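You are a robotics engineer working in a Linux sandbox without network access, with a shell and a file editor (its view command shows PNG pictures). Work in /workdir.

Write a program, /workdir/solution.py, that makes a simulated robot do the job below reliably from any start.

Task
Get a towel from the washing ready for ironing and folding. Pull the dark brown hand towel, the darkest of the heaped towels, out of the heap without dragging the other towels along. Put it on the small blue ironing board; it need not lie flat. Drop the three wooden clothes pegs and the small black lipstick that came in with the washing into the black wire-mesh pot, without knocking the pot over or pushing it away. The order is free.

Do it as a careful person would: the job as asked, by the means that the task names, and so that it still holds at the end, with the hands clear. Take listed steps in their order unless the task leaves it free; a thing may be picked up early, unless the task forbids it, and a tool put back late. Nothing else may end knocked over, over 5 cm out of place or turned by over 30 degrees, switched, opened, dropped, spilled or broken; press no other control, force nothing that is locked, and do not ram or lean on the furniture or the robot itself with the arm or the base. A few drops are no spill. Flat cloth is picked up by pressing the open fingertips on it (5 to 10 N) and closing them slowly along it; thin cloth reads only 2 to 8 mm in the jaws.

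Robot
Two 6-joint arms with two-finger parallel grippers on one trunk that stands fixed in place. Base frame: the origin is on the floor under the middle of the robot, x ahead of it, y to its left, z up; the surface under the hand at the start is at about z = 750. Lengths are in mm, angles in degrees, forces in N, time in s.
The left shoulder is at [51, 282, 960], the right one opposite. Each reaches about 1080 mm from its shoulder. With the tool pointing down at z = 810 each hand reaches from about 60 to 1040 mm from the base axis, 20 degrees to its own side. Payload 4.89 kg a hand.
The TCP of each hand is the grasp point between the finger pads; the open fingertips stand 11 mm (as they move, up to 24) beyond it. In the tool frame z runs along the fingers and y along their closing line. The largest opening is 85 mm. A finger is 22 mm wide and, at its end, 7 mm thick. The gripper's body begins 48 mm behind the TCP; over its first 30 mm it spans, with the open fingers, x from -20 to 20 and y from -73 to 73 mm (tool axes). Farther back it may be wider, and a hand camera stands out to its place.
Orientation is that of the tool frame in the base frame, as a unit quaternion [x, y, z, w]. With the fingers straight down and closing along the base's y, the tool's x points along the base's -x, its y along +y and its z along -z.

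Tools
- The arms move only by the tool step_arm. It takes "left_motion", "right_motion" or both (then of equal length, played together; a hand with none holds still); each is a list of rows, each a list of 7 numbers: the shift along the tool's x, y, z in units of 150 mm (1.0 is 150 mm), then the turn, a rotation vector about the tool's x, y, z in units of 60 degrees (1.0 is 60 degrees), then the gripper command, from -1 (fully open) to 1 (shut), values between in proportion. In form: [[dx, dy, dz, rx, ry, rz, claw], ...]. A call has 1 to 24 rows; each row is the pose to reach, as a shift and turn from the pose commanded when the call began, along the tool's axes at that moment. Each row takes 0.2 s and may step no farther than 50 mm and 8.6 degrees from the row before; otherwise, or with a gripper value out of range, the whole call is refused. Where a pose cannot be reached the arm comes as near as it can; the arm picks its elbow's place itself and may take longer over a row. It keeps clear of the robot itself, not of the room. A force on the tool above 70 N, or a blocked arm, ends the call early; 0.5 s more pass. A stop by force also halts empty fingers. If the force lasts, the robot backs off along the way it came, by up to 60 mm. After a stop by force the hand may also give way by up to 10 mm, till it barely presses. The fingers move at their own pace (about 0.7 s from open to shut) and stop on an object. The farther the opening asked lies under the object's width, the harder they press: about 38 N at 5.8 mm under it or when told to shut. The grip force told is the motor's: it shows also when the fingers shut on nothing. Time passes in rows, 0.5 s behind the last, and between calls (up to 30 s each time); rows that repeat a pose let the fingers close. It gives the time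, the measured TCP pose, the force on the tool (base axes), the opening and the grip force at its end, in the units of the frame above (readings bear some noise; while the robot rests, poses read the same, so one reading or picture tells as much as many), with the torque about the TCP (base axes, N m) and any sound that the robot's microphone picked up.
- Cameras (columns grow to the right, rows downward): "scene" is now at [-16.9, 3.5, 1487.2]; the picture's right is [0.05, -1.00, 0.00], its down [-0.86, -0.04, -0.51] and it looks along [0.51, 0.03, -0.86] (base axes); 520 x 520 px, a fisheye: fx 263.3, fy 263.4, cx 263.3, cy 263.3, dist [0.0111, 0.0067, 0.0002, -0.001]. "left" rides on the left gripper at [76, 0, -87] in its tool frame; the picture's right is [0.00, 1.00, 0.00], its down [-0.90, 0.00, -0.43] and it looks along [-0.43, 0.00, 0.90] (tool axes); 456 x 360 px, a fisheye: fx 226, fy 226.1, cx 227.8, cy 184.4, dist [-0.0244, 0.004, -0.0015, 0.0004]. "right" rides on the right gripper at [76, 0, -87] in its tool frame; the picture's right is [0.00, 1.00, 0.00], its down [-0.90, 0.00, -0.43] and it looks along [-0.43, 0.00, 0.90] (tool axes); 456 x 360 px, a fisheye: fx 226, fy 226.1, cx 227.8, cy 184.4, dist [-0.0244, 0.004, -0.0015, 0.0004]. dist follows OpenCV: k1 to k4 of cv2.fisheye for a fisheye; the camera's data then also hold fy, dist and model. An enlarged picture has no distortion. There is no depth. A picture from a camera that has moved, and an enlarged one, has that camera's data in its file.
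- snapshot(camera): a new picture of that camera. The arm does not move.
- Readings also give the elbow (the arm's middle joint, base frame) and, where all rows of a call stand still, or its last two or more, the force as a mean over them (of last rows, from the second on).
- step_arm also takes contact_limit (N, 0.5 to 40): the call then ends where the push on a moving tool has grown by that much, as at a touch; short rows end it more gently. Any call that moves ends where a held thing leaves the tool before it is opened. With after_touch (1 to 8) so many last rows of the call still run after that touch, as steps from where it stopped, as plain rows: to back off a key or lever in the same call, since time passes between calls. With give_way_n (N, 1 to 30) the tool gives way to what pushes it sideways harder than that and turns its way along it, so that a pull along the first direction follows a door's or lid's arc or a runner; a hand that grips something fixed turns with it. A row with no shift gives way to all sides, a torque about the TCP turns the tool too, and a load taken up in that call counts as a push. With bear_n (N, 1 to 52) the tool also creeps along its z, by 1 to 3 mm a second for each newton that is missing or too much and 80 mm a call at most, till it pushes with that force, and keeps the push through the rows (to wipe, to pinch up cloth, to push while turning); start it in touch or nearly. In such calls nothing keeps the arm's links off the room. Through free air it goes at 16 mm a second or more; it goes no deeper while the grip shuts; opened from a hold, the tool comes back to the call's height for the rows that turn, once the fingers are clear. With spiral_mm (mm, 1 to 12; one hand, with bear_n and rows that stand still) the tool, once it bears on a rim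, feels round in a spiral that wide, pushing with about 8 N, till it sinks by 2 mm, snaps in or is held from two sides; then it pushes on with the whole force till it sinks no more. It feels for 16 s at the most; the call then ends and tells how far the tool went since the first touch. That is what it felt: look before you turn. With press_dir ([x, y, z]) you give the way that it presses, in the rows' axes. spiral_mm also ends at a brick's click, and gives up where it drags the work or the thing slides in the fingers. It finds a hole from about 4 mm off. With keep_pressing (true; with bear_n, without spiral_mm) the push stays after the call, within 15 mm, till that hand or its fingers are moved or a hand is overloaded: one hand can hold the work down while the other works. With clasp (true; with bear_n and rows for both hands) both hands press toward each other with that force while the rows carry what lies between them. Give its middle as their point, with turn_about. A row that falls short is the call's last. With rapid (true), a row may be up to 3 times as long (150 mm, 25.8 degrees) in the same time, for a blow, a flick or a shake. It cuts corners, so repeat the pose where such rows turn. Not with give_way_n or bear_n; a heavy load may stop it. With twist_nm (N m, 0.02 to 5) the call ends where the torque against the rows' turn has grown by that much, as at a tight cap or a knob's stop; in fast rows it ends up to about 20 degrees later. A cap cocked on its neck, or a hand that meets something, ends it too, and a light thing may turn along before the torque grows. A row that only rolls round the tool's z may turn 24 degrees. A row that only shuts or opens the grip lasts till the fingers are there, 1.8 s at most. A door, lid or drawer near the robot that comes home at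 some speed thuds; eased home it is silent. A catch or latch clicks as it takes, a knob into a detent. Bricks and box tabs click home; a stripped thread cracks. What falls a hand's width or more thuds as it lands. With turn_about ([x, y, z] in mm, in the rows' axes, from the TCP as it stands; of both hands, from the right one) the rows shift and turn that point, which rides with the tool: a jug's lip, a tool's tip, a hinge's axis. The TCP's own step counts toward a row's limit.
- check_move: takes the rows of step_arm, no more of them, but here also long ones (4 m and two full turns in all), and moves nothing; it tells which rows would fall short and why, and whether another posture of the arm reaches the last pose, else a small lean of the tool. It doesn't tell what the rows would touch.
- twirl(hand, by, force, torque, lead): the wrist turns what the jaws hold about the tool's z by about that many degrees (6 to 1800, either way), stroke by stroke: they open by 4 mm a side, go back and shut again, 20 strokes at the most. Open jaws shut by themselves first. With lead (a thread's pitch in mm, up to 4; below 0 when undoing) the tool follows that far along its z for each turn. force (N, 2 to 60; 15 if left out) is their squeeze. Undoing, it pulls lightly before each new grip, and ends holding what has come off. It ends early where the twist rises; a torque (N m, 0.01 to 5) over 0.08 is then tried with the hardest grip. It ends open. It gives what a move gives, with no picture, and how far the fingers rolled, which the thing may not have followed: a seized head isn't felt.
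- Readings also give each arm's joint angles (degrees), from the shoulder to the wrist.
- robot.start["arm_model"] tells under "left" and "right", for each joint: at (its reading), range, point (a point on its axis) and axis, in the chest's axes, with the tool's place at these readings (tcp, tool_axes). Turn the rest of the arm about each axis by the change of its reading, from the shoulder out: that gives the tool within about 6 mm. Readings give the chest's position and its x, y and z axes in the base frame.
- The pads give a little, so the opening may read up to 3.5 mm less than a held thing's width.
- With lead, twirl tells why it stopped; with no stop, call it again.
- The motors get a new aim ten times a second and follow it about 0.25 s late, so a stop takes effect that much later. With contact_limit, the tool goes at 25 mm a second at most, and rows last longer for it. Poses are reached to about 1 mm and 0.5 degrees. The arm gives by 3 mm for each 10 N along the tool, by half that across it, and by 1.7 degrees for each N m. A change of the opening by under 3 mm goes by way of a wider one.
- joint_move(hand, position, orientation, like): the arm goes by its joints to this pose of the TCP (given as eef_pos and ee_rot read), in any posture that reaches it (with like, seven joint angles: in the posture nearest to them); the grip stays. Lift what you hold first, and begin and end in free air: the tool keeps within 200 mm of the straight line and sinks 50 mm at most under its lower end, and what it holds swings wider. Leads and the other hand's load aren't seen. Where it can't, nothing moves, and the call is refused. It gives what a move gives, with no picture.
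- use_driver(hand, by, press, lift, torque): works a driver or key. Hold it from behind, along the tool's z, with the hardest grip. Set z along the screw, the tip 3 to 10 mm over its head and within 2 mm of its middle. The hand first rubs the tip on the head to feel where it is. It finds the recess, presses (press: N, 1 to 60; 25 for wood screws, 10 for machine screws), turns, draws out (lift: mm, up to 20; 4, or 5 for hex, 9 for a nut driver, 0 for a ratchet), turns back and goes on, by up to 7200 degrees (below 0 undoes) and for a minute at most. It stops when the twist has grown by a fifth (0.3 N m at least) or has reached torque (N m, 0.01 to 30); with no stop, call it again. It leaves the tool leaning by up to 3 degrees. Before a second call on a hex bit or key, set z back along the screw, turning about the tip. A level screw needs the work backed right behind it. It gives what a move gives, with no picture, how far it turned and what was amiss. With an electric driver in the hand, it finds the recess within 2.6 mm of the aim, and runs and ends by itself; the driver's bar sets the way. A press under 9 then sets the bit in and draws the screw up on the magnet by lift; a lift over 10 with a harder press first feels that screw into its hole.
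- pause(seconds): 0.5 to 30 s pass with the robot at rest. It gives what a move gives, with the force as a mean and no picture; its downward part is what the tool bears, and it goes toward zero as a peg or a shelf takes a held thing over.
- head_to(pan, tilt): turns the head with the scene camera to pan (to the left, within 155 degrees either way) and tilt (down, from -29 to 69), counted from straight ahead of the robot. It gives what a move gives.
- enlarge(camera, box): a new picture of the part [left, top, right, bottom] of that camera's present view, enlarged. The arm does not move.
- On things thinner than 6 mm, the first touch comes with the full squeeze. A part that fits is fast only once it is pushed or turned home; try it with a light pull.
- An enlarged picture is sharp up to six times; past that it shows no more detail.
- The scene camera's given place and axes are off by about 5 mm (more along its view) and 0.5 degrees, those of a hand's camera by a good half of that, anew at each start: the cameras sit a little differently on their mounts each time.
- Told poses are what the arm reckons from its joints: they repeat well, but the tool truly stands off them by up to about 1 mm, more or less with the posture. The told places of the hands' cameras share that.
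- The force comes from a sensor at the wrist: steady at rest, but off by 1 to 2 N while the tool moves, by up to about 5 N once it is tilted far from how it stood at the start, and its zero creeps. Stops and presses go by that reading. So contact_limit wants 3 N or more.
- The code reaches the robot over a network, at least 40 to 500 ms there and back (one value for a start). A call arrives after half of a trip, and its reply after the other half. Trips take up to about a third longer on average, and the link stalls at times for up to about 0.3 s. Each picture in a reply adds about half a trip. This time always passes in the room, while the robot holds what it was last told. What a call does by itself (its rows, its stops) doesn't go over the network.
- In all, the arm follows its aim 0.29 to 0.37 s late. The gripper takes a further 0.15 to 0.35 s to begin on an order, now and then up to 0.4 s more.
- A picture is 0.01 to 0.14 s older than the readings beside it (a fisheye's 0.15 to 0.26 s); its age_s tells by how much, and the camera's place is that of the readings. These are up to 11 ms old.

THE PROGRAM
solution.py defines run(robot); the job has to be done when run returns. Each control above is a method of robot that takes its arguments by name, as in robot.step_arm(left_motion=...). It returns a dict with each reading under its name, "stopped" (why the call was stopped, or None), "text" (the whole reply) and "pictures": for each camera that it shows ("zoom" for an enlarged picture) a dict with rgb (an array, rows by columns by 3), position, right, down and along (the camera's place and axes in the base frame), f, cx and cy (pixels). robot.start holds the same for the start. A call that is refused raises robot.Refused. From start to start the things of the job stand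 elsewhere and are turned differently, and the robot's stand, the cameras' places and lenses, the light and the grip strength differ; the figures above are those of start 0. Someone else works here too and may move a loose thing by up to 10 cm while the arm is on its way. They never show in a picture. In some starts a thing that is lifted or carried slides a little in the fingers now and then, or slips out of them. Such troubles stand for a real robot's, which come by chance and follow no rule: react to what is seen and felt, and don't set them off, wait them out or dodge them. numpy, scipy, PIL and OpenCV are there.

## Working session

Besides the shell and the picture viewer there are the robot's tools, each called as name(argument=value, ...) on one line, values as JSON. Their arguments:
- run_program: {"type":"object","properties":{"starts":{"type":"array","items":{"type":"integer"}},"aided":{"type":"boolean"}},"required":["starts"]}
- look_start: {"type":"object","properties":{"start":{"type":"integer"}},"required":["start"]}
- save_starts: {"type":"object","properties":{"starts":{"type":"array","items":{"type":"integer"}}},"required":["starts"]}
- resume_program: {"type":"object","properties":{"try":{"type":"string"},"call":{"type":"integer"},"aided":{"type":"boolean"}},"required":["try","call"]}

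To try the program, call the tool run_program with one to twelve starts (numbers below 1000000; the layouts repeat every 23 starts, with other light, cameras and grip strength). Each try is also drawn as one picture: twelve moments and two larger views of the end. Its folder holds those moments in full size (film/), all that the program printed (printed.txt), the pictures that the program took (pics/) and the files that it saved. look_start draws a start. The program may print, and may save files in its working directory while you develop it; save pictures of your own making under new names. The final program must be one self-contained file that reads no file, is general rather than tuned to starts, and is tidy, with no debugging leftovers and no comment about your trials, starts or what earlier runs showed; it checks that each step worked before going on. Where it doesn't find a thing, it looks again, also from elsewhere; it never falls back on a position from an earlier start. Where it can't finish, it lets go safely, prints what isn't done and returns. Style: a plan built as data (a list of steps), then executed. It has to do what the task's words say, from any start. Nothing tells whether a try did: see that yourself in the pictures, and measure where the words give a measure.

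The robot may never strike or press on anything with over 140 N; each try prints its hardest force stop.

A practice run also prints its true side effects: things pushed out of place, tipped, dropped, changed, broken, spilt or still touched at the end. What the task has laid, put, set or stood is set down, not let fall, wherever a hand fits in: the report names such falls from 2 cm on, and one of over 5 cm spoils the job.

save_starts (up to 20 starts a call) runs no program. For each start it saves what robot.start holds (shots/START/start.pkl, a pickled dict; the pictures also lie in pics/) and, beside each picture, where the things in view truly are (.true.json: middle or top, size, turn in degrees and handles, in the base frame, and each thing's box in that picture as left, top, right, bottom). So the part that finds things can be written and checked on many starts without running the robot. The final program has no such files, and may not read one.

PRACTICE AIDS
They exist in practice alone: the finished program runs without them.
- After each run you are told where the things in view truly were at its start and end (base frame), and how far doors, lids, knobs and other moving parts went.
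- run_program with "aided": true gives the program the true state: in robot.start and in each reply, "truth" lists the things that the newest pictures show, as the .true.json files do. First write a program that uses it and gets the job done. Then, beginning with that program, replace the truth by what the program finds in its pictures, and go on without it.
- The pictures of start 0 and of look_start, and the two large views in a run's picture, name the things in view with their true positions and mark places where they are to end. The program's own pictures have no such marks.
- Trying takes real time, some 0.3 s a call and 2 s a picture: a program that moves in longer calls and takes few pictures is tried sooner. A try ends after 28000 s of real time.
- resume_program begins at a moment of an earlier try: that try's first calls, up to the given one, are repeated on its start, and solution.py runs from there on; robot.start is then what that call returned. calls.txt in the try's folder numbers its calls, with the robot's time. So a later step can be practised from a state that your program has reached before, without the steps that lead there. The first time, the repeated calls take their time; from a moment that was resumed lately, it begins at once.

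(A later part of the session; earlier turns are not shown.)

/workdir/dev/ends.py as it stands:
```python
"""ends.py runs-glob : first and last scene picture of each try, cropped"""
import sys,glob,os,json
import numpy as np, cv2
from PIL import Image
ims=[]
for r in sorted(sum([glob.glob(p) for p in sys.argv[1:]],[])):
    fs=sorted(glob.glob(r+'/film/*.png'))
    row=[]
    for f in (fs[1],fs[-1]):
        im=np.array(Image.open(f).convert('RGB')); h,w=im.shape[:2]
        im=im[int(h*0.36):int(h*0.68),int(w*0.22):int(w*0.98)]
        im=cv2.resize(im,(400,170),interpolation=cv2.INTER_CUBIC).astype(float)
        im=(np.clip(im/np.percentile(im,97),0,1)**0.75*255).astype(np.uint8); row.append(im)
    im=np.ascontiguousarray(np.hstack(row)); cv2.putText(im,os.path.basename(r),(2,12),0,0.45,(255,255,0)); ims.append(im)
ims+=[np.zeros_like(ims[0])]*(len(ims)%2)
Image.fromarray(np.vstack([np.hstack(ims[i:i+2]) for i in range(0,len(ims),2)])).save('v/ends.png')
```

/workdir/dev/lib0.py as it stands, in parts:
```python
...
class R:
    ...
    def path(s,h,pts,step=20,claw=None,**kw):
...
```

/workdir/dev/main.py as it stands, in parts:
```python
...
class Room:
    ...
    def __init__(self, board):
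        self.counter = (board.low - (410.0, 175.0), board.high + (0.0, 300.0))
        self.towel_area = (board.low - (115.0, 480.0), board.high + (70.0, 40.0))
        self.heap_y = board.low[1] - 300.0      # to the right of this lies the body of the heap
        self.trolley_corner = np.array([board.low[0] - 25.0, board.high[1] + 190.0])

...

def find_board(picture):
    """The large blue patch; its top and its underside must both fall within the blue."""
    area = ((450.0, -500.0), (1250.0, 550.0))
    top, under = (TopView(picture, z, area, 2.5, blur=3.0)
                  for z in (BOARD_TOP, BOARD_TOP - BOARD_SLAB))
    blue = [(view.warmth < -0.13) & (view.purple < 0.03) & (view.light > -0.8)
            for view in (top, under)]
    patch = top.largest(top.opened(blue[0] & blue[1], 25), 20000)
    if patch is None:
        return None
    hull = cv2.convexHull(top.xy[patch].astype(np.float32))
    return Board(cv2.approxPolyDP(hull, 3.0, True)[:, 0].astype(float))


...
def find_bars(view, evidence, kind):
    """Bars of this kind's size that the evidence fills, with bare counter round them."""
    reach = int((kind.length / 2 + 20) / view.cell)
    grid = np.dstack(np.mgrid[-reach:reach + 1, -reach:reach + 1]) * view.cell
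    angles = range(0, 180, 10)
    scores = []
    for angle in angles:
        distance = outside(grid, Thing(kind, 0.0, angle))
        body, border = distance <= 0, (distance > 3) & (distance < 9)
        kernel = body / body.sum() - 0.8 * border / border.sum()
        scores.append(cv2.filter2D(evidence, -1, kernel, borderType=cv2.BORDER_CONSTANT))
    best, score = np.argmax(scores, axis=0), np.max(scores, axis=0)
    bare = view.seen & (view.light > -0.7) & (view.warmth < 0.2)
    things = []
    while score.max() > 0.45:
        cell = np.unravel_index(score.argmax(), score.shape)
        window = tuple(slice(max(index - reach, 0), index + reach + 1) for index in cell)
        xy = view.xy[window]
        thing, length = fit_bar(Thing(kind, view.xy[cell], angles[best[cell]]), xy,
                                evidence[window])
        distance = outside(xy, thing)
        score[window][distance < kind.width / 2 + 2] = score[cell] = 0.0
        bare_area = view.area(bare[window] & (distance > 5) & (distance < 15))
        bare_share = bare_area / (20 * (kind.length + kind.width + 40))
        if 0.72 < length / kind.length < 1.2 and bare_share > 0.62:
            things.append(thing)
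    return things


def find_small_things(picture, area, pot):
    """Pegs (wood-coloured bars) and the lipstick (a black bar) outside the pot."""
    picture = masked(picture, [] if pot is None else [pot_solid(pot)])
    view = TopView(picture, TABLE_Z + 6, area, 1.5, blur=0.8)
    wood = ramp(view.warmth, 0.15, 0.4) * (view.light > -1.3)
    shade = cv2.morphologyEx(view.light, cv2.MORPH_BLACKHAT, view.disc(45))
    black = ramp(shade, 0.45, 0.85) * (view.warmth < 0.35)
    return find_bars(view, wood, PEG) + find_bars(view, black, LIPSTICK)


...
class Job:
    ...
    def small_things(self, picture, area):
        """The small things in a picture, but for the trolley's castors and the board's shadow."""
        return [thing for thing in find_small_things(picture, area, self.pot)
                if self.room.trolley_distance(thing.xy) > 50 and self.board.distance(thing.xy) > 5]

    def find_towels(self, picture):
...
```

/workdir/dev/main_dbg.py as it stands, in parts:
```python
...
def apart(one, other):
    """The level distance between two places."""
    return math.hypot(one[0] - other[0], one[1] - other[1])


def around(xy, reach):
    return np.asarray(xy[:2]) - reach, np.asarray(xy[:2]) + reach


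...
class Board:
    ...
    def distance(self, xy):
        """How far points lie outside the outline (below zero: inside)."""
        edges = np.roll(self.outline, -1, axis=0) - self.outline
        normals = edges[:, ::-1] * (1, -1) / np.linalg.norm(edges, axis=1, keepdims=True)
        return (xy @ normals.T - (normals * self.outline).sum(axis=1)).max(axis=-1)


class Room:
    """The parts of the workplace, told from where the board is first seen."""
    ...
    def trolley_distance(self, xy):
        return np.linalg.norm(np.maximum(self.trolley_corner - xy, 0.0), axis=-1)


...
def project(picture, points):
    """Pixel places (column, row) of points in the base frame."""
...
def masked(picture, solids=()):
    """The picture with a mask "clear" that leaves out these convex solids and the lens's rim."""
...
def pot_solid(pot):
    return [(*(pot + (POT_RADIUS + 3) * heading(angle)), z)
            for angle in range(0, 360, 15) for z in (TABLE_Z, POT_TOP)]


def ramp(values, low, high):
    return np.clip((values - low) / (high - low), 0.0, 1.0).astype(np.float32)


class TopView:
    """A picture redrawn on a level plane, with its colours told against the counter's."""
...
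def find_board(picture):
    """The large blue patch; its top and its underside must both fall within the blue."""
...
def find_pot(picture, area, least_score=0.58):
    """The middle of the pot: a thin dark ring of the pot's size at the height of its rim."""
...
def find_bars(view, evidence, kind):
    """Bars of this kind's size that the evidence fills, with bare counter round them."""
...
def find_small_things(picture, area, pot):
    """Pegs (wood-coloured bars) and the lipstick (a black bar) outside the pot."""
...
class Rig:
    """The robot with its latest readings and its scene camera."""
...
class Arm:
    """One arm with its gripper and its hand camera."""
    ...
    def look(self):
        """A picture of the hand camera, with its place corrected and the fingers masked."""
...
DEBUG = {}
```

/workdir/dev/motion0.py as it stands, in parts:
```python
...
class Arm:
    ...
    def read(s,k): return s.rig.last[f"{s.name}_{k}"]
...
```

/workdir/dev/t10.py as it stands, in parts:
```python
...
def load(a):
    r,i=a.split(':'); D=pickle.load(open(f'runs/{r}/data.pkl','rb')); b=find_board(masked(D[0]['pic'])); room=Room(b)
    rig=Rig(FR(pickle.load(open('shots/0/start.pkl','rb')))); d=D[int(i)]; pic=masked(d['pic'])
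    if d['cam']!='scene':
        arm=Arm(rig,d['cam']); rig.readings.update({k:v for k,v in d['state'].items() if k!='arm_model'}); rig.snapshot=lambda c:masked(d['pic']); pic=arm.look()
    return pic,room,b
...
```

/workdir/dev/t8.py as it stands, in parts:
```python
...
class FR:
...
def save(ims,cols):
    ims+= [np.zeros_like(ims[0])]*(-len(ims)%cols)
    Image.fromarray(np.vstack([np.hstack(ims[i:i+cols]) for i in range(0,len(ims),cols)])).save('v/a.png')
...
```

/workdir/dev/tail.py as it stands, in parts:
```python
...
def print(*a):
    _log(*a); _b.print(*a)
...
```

```bash
cd /workdir; python3 dev/ends.py 'runs/013_*'; grep -B16 -A26 "^Setback" runs/013_start137/log.txt | cut -c1-170; for r in runs/013_*; do echo $r $(grep find_board $r/log.txt | sed -n '2p;3p;4p' | sed 's/find_board//'); done; grep -E "plan_grasp|find_small" runs/013_start122/log.txt | head -16 | cut -c1-170
```

```text
#52 l 3s t 93.6 [431.5, 289.5, 863.9] F [1.5, 0.2, 2.7] gap 34.1 J [26, 20, 0, 121, 109, 137, -50] 
#53 l 2s t 95.2 [430.6, 259.6, 938.4] F [1.4, -0.5, 2.4] gap 34.1 J [29, 14, 0, 113, 92, 136, -46] 
#54 l 5s t 99.2 [480.1, 360.9, 1179.7] F [0.4, 0.0, -0.3] gap 34.1 J [-10, -12, 0, 95, 83, 90, -10] 
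#55 l 3s t 100.2 [479.7, 359.9, 1179.8] F [0.2, 0.1, -0.5] gap 34.1 J [-10, -12, 0, 95, 83, 90, -10] 
#56 pic16 scene []
    find_board ([725.0, -187.5], [1025.0, 300.0], 130900)
    find_towels ([857.0, -381.0], 32540, 27208)
#57 pic17 sceneZ 
    find_pot [440.0, 300.0]
    find_small_things [('clo', [533.0, 175.0], -35), ('lip', [597.0, 226.0], -86), ('lip', [723.0, 537.0], 40)]
    plan_grasp (0.16, 'left', [532.9, 174.6, 773.1], 145, 0, 36.0)
#58 l 7s t 105.9 [520.4, 218.4, 982.2] F [-0.2, 0.3, 0.2] gap 35.9 J [8, 4, 0, 111, 114, 90, 119] 
#59 l 3s t 107.9 [533.0, 174.1, 920.7] F [0.3, 0.8, -0.2] gap 35.9 J [13, 12, 0, 111, 123, 90, 158] 
#60 pic18 left 
    find_pot None
    find_small_things [('lip', [589.0, 226.0], -84)]
Setback in the step to drop clothes peg 3 of 3 into the pot: it is not where it was seen.
#61 l 53s t 112.4 [490.5, 316.2, 1118.2] F [0.0, -0.2, -0.5] gap 35.9 J [-4, -10, 0, 103, 93, 90, 30] 
#62 l 5s t 114.4 [480.2, 359.9, 1179.6] F [-0.5, 0.0, -0.2] gap 35.9 J [-10, -12, 0, 95, 83, 90, -10] 
#63 pic19 scene []
    find_board ([725.0, -190.0], [1027.5, 300.0], 131538)
    find_towels ([856.0, -380.0], 31864, 26784)
#64 pic20 sceneZ 
    find_pot [440.0, 300.0]
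    find_small_things [('clo', [533.0, 175.0], -35), ('lip', [597.0, 227.0], -86), ('lip', [724.0, 537.0], 40), ('lip', [747.0, -102.0], 90)]
#65 l 4s t 118.3 [511.8, 382.9, 1030.4] F [0.0, 0.0, 0.1] gap 85.3 J [-12, -6, 0, 112, 106, 90, -13] 
#66 pic21 left 
    find_small_things [('clo', [528.0, 173.0], -37), ('lip', [589.0, 226.0], -84)]
    plan_grasp (0.24, 'left', [528.0, 173.1, 773.1], -22, 0, 36.0)
#67 l 3s t 121.5 [528.2, 173.1, 918.8] F [0.3, 0.5, 0.3] gap 36.4 J [13, 12, 0, 112, 123, 90, -9] 
#68 pic22 left 
    find_pot None
    find_small_things [('clo', [527.0, 173.0], -37), ('lip', [589.0, 226.0], -83)]
    plan_grasp (0.22, 'left', [526.8, 173.4, 773.1], -22, 0, 36.0)
#69 l 3s t 124.0 [527.2, 174.3, 835.6] F [0.1, 0.1, -0.2] gap 36.4 J [13, 19, 0, 117, 136, 90, -9] 
#70 pic23 left 
    find_pot None
    find_small_things [('clo', [526.0, 174.0], -37)]
    plan_grasp (0.22, 'left', [526.0, 173.9, 773.1], -22, 0, 36.0)
#71 l 2s t 125.7 [526.0, 173.5, 834.5] F [0.6, 0.1, 0.1] gap 36.4 J [13, 19, 0, 117, 136, 90, -8] 
#72 l 3s t 128.5 [526.1, 174.0, 791.4] F [0.1, 0.3, 0.6] gap 36.4 J [13, 24, 0, 119, 144, 90, -9] 
#73 l 4s t 131.1 [526.1, 174.0, 773.2] F [-0.2, 0.5, 0.9] gap 36.4 J [13, 27, 0, 119, 146, 90, -8] stopped in row 10 (left hand): the force on the tool changed
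#74 l 2s t 132.3 [526.1, 173.8, 775.1] F [0.0, 0.3, -0.2] gap 36.4 J [13, 26, 0, 119, 145, 90, -8] 
runs/013_start120 ([655.0, -190.0], [955.0, 300.0], 130178) ([667.5, -185.0], [952.5, 220.0], 85853) ([665.0, -185.0], [967.5, 302.5], 130353)
runs/013_start122 ([727.5, -192.5], [1032.5, 300.0], 133138) ([720.0, -187.5], [1007.5, 215.0], 86547) ([720.0, -187.5], [1025.0, 307.5], 134481)
runs/013_start126 ([772.5, -145.0], [1087.5, 352.5], 137338) ([772.5, -140.0], [1045.0, 282.5], 81384) ([772.5, -137.5], [1087.5, 355.0], 137681)
runs/013_start128 ([762.5, -235.0], [1075.0, 257.5], 135488) ([777.5, -235.0], [1072.5, 167.5], 89019) ([777.5, -237.5], [1090.0, 260.0], 137144)
runs/013_start129 ([742.5, -127.5], [1042.5, 357.5], 129075) ([767.5, -140.0], [1045.0, 320.0], 88600) ([767.5, -140.0], [1070.0, 345.0], 130125)
runs/013_start131 ([707.5, -232.5], [1017.5, 265.0], 136056) ([725.0, -240.0], [1007.5, 157.5], 82919) ([727.5, -240.0], [1035.0, 255.0], 136300)
runs/013_start135 ([770.0, -140.0], [1075.0, 350.0], 133022) ([770.0, -140.0], [1050.0, 272.5], 83709) ([770.0, -137.5], [1077.5, 347.5], 133269)
runs/013_start137 ([707.5, -187.5], [1007.5, 302.5], 131391) ([722.5, -187.5], [1010.0, 230.0], 87278) ([725.0, -190.0], [1025.0, 300.0], 131650)
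    find_small_things [('clo', [460.0, -136.0], -72), ('clo', [485.0, 206.0], 0), ('clo', [503.0, 179.0], 6), ('lip', [687.0, 165.0], -17), ('lip', [721.0, 536.0], 39)]
    find_small_things [('clo', [453.0, -131.0], -73), ('clo', [477.0, 211.0], 0), ('clo', [496.0, 184.0], 6), ('lip', [679.0, 170.0], -16), ('lip', [714.0, 541.0], 39)]
    plan_grasp (0.08, 'left', [452.6, -130.8, 773.1], -73, 0, 36.0)
    find_small_things [('clo', [454.0, -132.0], -71)]
    plan_grasp (0.0, 'left', [454.5, -132.0, 773.1], -71, 0, 36.0)
    find_small_things [('clo', [455.0, -133.0], -73)]
    plan_grasp (0.0, 'left', [454.5, -133.4, 773.1], -73, 0, 36.0)
    find_small_things [('clo', [477.0, 211.0], 0), ('clo', [496.0, 184.0], 6), ('lip', [679.0, 170.0], -16), ('lip', [714.0, 541.0], 39)]
    plan_grasp (1.11, 'left', [463.3, 213.8, 774.1], 0, 0, 25.0)
    find_small_things [('clo', [481.0, 207.0], -1), ('clo', [492.0, 179.0], 6)]
    plan_grasp (1.08, 'left', [466.9, 209.5, 774.1], -1, 0, 25.0)
    find_small_things [('clo', [480.0, 207.0], -1)]
    plan_grasp (0.83, 'left', [465.8, 207.7, 774.1], -1, 0, 25.0)
    find_small_things [('clo', [495.0, 184.0], 6), ('lip', [679.0, 170.0], -16), ('lip', [714.0, 541.0], 39)]
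    plan_grasp (0.01, 'left', [495.3, 183.8, 773.1], 6, 0, 36.0)
    find_small_things [('clo', [497.0, 180.0], 6)]
```

View /workdir/v/ends.png

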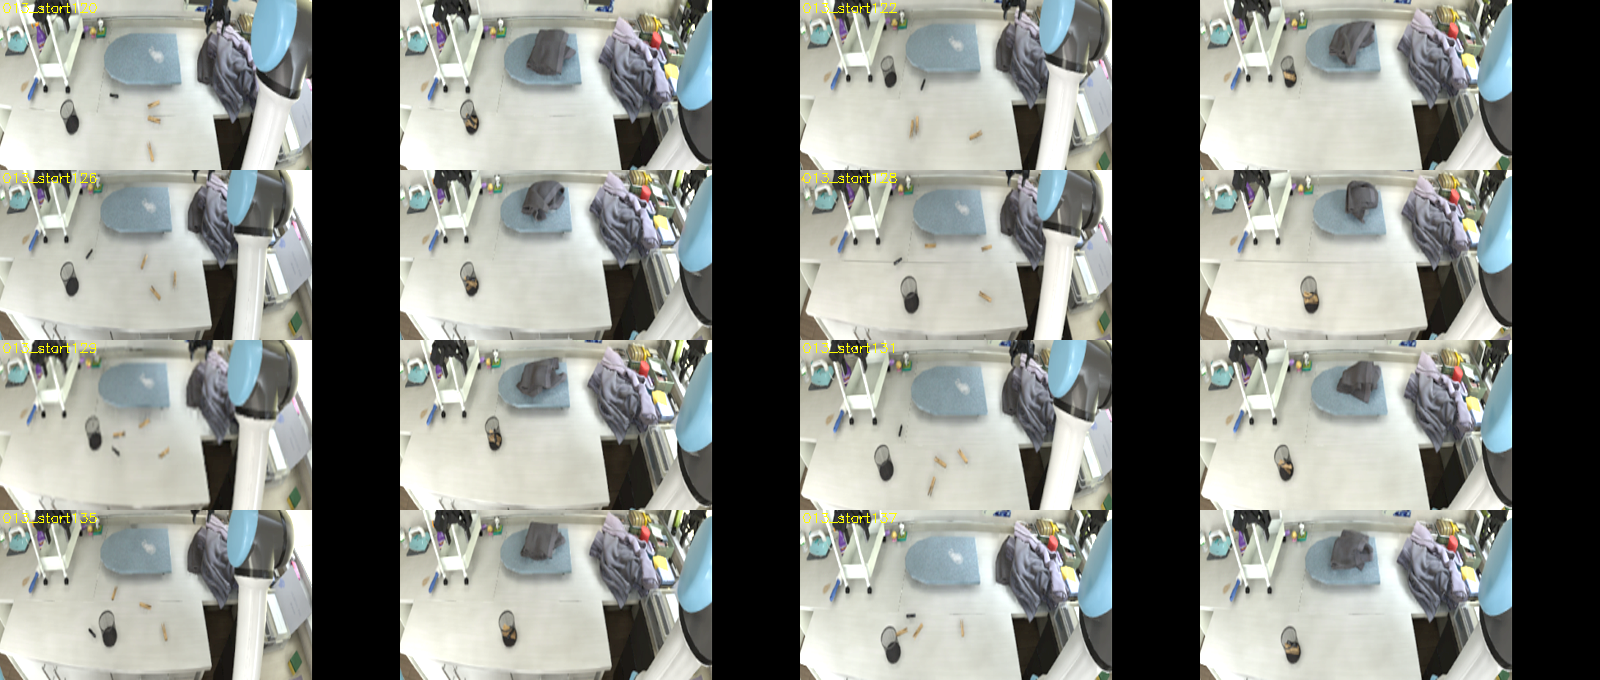

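```bash
cd /workdir && cat > dev/t16.py <<'EOF'
import sys; sys.path.insert(0,'dev')
import main_dbg as M
from t10 import *
a=sys.argv[1]; xy=np.array(eval(sys.argv[2]),float); pot=np.array(eval(sys.argv[3]),float)
pic,room,b=load(a)
print(M.find_small_things(pic,around(xy,190),pot)); print(M.DEBUG.get('bars'))
p=masked(pic,[pot_solid(pot)]); v=TopView(p,756,around(xy,190),1.5,0.8)
px=project(p,np.dstack([v.xy,np.full(v.xy.shape[:2],756)])).astype(np.float32)
im=((cv2.remap(p['rgb'],px,None,cv2.INTER_LINEAR)/255.)**0.7*255).astype(np.uint8); im[~v.seen]//=2
cm=lambda x,lo,hi:cv2.applyColorMap((ramp(x,lo,hi)*255).astype(np.uint8),cv2.COLORMAP_TURBO)[...,::-1]
row=[cv2.resize(np.ascontiguousarray(x[::-1,::-1]),(360,360)) for x in (im,cm(v.light,-2,0.2),cm(v.warmth,-.2,.6))]
Image.fromarray(np.hstack([pic['rgb']]+row)).save('v/a.png')
EOF
python3 dev/t16.py 013_start137:18 "(533,175)" "(440,300)"
```

```text
[Thing(kind=Kind(name='lipstick', length=56.0, width=14.0, height=14.0), xy=array([588.67505833, 225.63595468]), angle=-84.04164177334364)]
[('clothes peg', [531.0, 169.0], -35, 0.49, 52, np.float64(0.99)), ('lipstick', [589.0, 226.0], -84, 0.9, 55, np.float64(1.0))]
```

View /workdir/v/a.png

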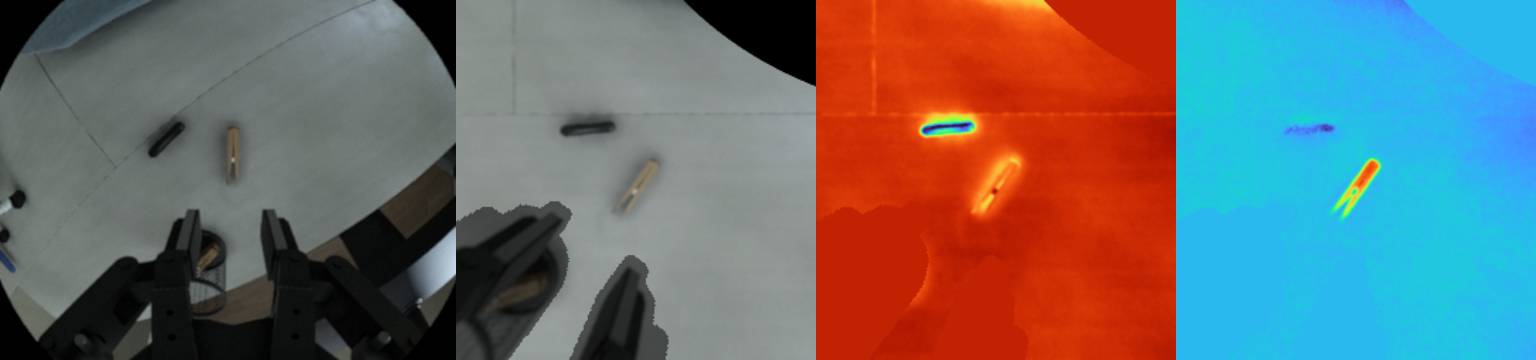

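```bash
cd /workdir && cat > dev/t17.py <<'EOF'
import sys; sys.path.insert(0,'dev')
import main_dbg as M
from t8 import *
import glob,json,re
truth={}
for s in range(40):
    for f in glob.glob(f'shots/{s}/pics/*.true.json'):
        t=json.load(open(f)); t=t if isinstance(t,list) else t.get('things',t)
        for x in t:
            if x['name'] in('clothes peg','black lipstick','pen pot'):
                truth.setdefault(s%23,{}).setdefault(x['name'],[])
                L=truth[s%23][x['name']]
                if all(apart(x['centre'],y)>5 for y in L): L.append(x['centre'])
start=pickle.load(open('shots/0/start.pkl','rb'))
variants={'A':(0.15,0.4),'B':(0.11,0.30),'C':(0.09,0.24)}
res={k:[] for k in variants}; false={k:[] for k in variants}
for r in sorted(sum([glob.glob(p) for p in sys.argv[1:]],[])):
    s=int(r.split('start')[1]); T=truth[s%23]; pot=np.array(T['pen pot'][0][:2])
    D=pickle.load(open(r+'/data.pkl','rb'))[:32]; b=find_board(masked(D[0]['pic'])); room=Room(b)
    rig=Rig(FR(start)); arm=Arm(rig,'left')
    for i,d in enumerate(D):
        if d['tag']=='sceneZ':
            pic=masked(d['pic']); area=room.counter; p=find_pot(pic,area); p=pot if p is None else p; tol=35
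        elif d['tag']=='left' and d['state']['left_finger_gap']>20:
            rig.readings.update({k:v for k,v in d['state'].items() if k!='arm_model'}); rig.snapshot=lambda c:masked(d['pic']); pic=arm.look()
            area=around(d['state']['left_eef_pos'],190); p=pot; tol=14
        else: continue
        v=TopView(masked(pic,[pot_solid(p)]),756,area,1.5,0.8)
        for k,(lo,hi) in variants.items():
            M.DEBUG['bars']=[]
            M.find_bars(v,ramp(v.warmth,lo,hi)*(v.light>-1.3),M.PEG)
            for n,xy,ang,q,ln,bare in M.DEBUG['bars']:
                e=min(apart(xy,c) for c in T['clothes peg'])
                if e<tol: res[k].append((r[5:],i,d['tag'],q,ln,bare,e))
                elif 0.6<ln/72<1.25 and bare>0.55 and room.trolley_distance(np.array(xy))>50 and b.distance(np.array(xy))>5: false[k].append((r[5:],i,d['tag'],xy,q,ln,float(bare)))
pickle.dump((res,false),open('dev/t17.pkl','wb'))
for k in variants:
    for tag in('sceneZ','left'):
        A=np.array([x[3:] for x in res[k] if x[2]==tag],float)
        print(k,tag,len(A),'score',np.percentile(A[:,0],[0,1,5,50]).round(2),'len',np.percentile(A[:,1],[0,2,5,50,95,99,100]).round(),'bare',np.percentile(A[:,2],[0,2,5]).round(2),'err',np.percentile(A[:,3],[50,90,99]).round(1))
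    print(k,'false',len(false[k])); 
    for f in false[k][:12]: print('   ',f)
EOF
time python3 dev/t17.py 'runs/008_*' 'runs/010_*' 'runs/01[23]_*'
```

```text
A sceneZ 258 score [0.59 0.62 0.73 0.86] len [49. 51. 63. 67. 70. 70. 71.] bare [0.65 0.71 0.86] err [ 8.  14.6 29.1]
A left 300 score [0.47 0.5  0.57 0.74] len [46. 53. 56. 66. 71. 72. 74.] bare [0.41 0.56 0.68] err [ 5.   8.3 12. ]
A false 3
    ('008_start48', 2, 'left', [398.0, 155.0], 0.76, 65, 1.0)
    ('008_start55', 17, 'left', [636.0, 244.0], 0.65, 51, 0.69)
    ('012_start110', 3, 'left', [586.0, 202.0], 0.55, 55, 0.59)
B sceneZ 258 score [0.55 0.57 0.8  0.88] len [50. 54. 67. 70. 72. 73. 73.] bare [0.67 0.71 0.86] err [ 8.  14.7 29.1]
B left 301 score [0.55 0.58 0.68 0.81] len [48. 56. 61. 69. 73. 74. 75.] bare [0.41 0.56 0.68] err [ 4.2  7.8 12. ]
B false 10
    ('008_start55', 12, 'left', [583.0, 109.0], 0.5, 48, 0.7)
    ('008_start55', 17, 'left', [636.0, 244.0], 0.67, 52, 0.7)
    ('008_start63', 20, 'left', [311.0, 383.0], 0.47, 65, 0.73)
    ('010_start86', 20, 'left', [312.0, 541.0], 0.49, 81, 0.56)
    ('010_start86', 20, 'left', [314.0, 388.0], 0.46, 66, 0.71)
    ('012_start108', 2, 'left', [307.0, 243.0], 0.45, 68, 0.62)
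    ('012_start110', 3, 'left', [586.0, 202.0], 0.58, 55, 0.59)
    ('012_start111', 2, 'left', [263.0, 17.0], 0.53, 83, 0.56)
    ('012_start113', 2, 'left', [603.0, 81.0], 0.59, 47, 0.62)
    ('013_start135', 13, 'left', [360.0, 44.0], 0.48, 85, 0.58)
C sceneZ 258 score [0.53 0.55 0.75 0.87] len [52. 55. 69. 71. 73. 74. 75.] bare [0.67 0.71 0.86] err [ 7.8 14.9 29.1]
C left 302 score [0.51 0.61 0.71 0.85] len [48. 57. 63. 70. 73. 75. 77.] bare [0.4  0.56 0.68] err [ 4.2  8.  12. ]
C false 14
    ('008_start55', 12, 'left', [583.0, 109.0], 0.53, 48, 0.7)
    ('008_start55', 17, 'left', [636.0, 244.0], 0.68, 52, 0.7)
    ('008_start63', 20, 'left', [310.0, 386.0], 0.65, 69, 0.74)
    ('010_start71', 8, 'left', [261.0, -31.0], 0.51, 86, 0.64)
    ('010_start86', 20, 'left', [314.0, 396.0], 0.63, 85, 0.78)
    ('012_start107', 8, 'left', [308.0, 395.0], 0.5, 88, 0.59)
    ('012_start107', 20, 'left', [310.0, 393.0], 0.57, 56, 0.72)
    ('012_start107', 20, 'left', [310.0, 530.0], 0.51, 61, 0.56)
    ('012_start110', 3, 'left', [586.0, 202.0], 0.59, 56, 0.6)
    ('012_start111', 2, 'left', [263.0, 15.0], 0.64, 86, 0.56)
    ('012_start113', 2, 'left', [603.0, 81.0], 0.6, 48, 0.62)
    ('012_start113', 20, 'left', [310.0, 209.0], 0.47, 87, 0.71)
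real	3m41.320s
user	3m36.169s
sys	0m5.991s
```

```bash
cd /workdir && sed -e "s/variants={'A':(0.15,0.4),'B':(0.11,0.30),'C':(0.09,0.24)}/variants={'A':(0.45,0.85)}/" -e "s/M.find_bars(v,ramp(v.warmth,lo,hi)\*(v.light>-1.3),M.PEG)/M.find_bars(v,ramp(cv2.morphologyEx(v.light, cv2.MORPH_BLACKHAT, v.disc(45)),lo,hi)*(v.warmth<0.35),M.LIPSTICK)/" -e "s/for c in T\['clothes peg'\]/for c in T['black lipstick']/" -e "s#0.6<ln/72<1.25#0.65<ln/56<1.25#" -e "s/false\[k\]\[:12\]/false[k][:40]/" dev/t17.py > dev/t18.py && time python3 dev/t18.py 'runs/008_*' 'runs/010_*' 'runs/01[23]_*'
```

```text
A sceneZ 157 score [0.82 0.83 0.88 0.93] len [52. 53. 53. 55. 59. 60. 60.] bare [0.98 0.98 0.98] err [ 6.7 17.1 21.5]
A left 124 score [0.56 0.57 0.68 0.89] len [34. 38. 42. 55. 58. 62. 67.] bare [0.39 0.49 0.62] err [ 2.2  6.4 10. ]
A false 21
    ('008_start48', 3, 'left', [265.0, 115.0], 0.61, 46, 0.67)
    ('008_start49', 21, 'left', [547.0, 54.0], 0.91, 56, 1.0)
    ('008_start49', 22, 'left', [547.0, 54.0], 0.9, 57, 1.0)
    ('008_start51', 3, 'left', [269.0, -22.0], 0.67, 58, 0.62)
    ('008_start55', 22, 'left', [521.0, -370.0], 0.49, 51, 0.56)
    ('008_start60', 23, 'sceneZ', [506.0, 213.0], 0.87, 54, 1.0)
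    ('008_start60', 24, 'left', [505.0, 217.0], 0.8, 54, 1.0)
    ('008_start60', 25, 'left', [506.0, 218.0], 0.88, 55, 0.98)
    ('010_start71', 3, 'left', [267.0, 112.0], 0.54, 42, 0.66)
    ('010_start74', 3, 'left', [265.0, -15.0], 0.71, 61, 0.64)
    ('010_start74', 21, 'left', [577.0, 220.0], 0.83, 54, 0.86)
    ('010_start74', 22, 'left', [577.0, 219.0], 0.89, 57, 0.98)
    ('010_start81', 20, 'left', [261.0, 268.0], 0.46, 55, 0.61)
    ('012_start105', 23, 'sceneZ', [589.0, 29.0], 0.94, 54, 1.0)
    ('012_start105', 24, 'left', [591.0, 26.0], 0.88, 54, 1.0)
    ('012_start105', 25, 'left', [592.0, 26.0], 0.93, 55, 0.98)
    ('012_start108', 23, 'sceneZ', [696.0, 254.0], 0.94, 59, 1.0)
    ('012_start108', 24, 'left', [711.0, 250.0], 0.91, 57, 1.0)
    ('012_start108', 25, 'left', [711.0, 251.0], 0.91, 58, 1.0)
    ('012_start95', 15, 'left', [717.0, -40.0], 0.49, 60, 0.65)
    ('013_start120', 7, 'left', [268.0, -19.0], 0.71, 62, 0.63)
real	1m53.269s
user	1m51.727s
sys	0m2.305s
```

```bash
cd /workdir && cp dev/main.py dev/main_013.py && python3 - <<'EOF'
p='dev/main.py'; s=open(p).read()
def rep(a,b):
    global s
    assert s.count(a)==1,(s.count(a),a); s=s.replace(a,b)
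rep("wood = ramp(view.warmth, 0.15, 0.4)","wood = ramp(view.warmth, 0.11, 0.3)")
rep("if 0.72 < length / kind.length < 1.2","if 0.7 < length / kind.length < 1.2")
rep('''        """The small things in a picture, but for the trolley's castors and the board's shadow."""
        return [thing for thing in find_small_things(picture, area, self.pot)
                if self.room.trolley_distance(thing.xy) > 50 and self.board.distance(thing.xy) > 5]
''','''        """The small things in a picture, but for castors, board shadow and the counter's edge."""
        return [thing for thing in find_small_things(picture, area, self.pot)
                if self.room.trolley_distance(thing.xy) > 50 and self.board.distance(thing.xy) > 5
                and thing.xy[0] > self.room.front_x + 18]
''')
rep('''        self.counter = (board.low - (410.0, 175.0), board.high + (0.0, 300.0))
''','''        self.front_x = board.low[0] - 410.0     # the counter's front edge
        self.counter = (np.array([self.front_x, board.low[1] - 175.0]), board.high + (0.0, 300.0))
''')
open(p,'w').write(s)
EOF
awk 'length>100' dev/main.py; cp dev/main.py solution.py; python3 - <<'EOF'
import ast,re
src=open('/workdir/solution.py').read(); t=ast.parse(src)
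names=[n.name for n in ast.walk(t) if isinstance(n,(ast.FunctionDef,ast.ClassDef))]+[x.id for n in t.body if isinstance(n,ast.Assign) for tg in n.targets for x in ast.walk(tg) if isinstance(x,ast.Name)]
names+=[a.asname or a.name for n in t.body if isinstance(n,(ast.Import,ast.ImportFrom)) for a in n.names]
print('unused:',[n for n in names if len(re.findall(r'\b'+n+r'\b',src))<2])
print(re.findall(r'.*(?:open\(|DEBUG|pickle|truth|trial|start \d).*',src))
print(len(src.splitlines()),[(s,s%23) for s in range(200,212)])
EOF
python3 -c "import solution"
```

```text
unused: ['run']
[]
1027 [(200, 16), (201, 17), (202, 18), (203, 19), (204, 20), (205, 21), (206, 22), (207, 0), (208, 1), (209, 2), (210, 3), (211, 4)]
```

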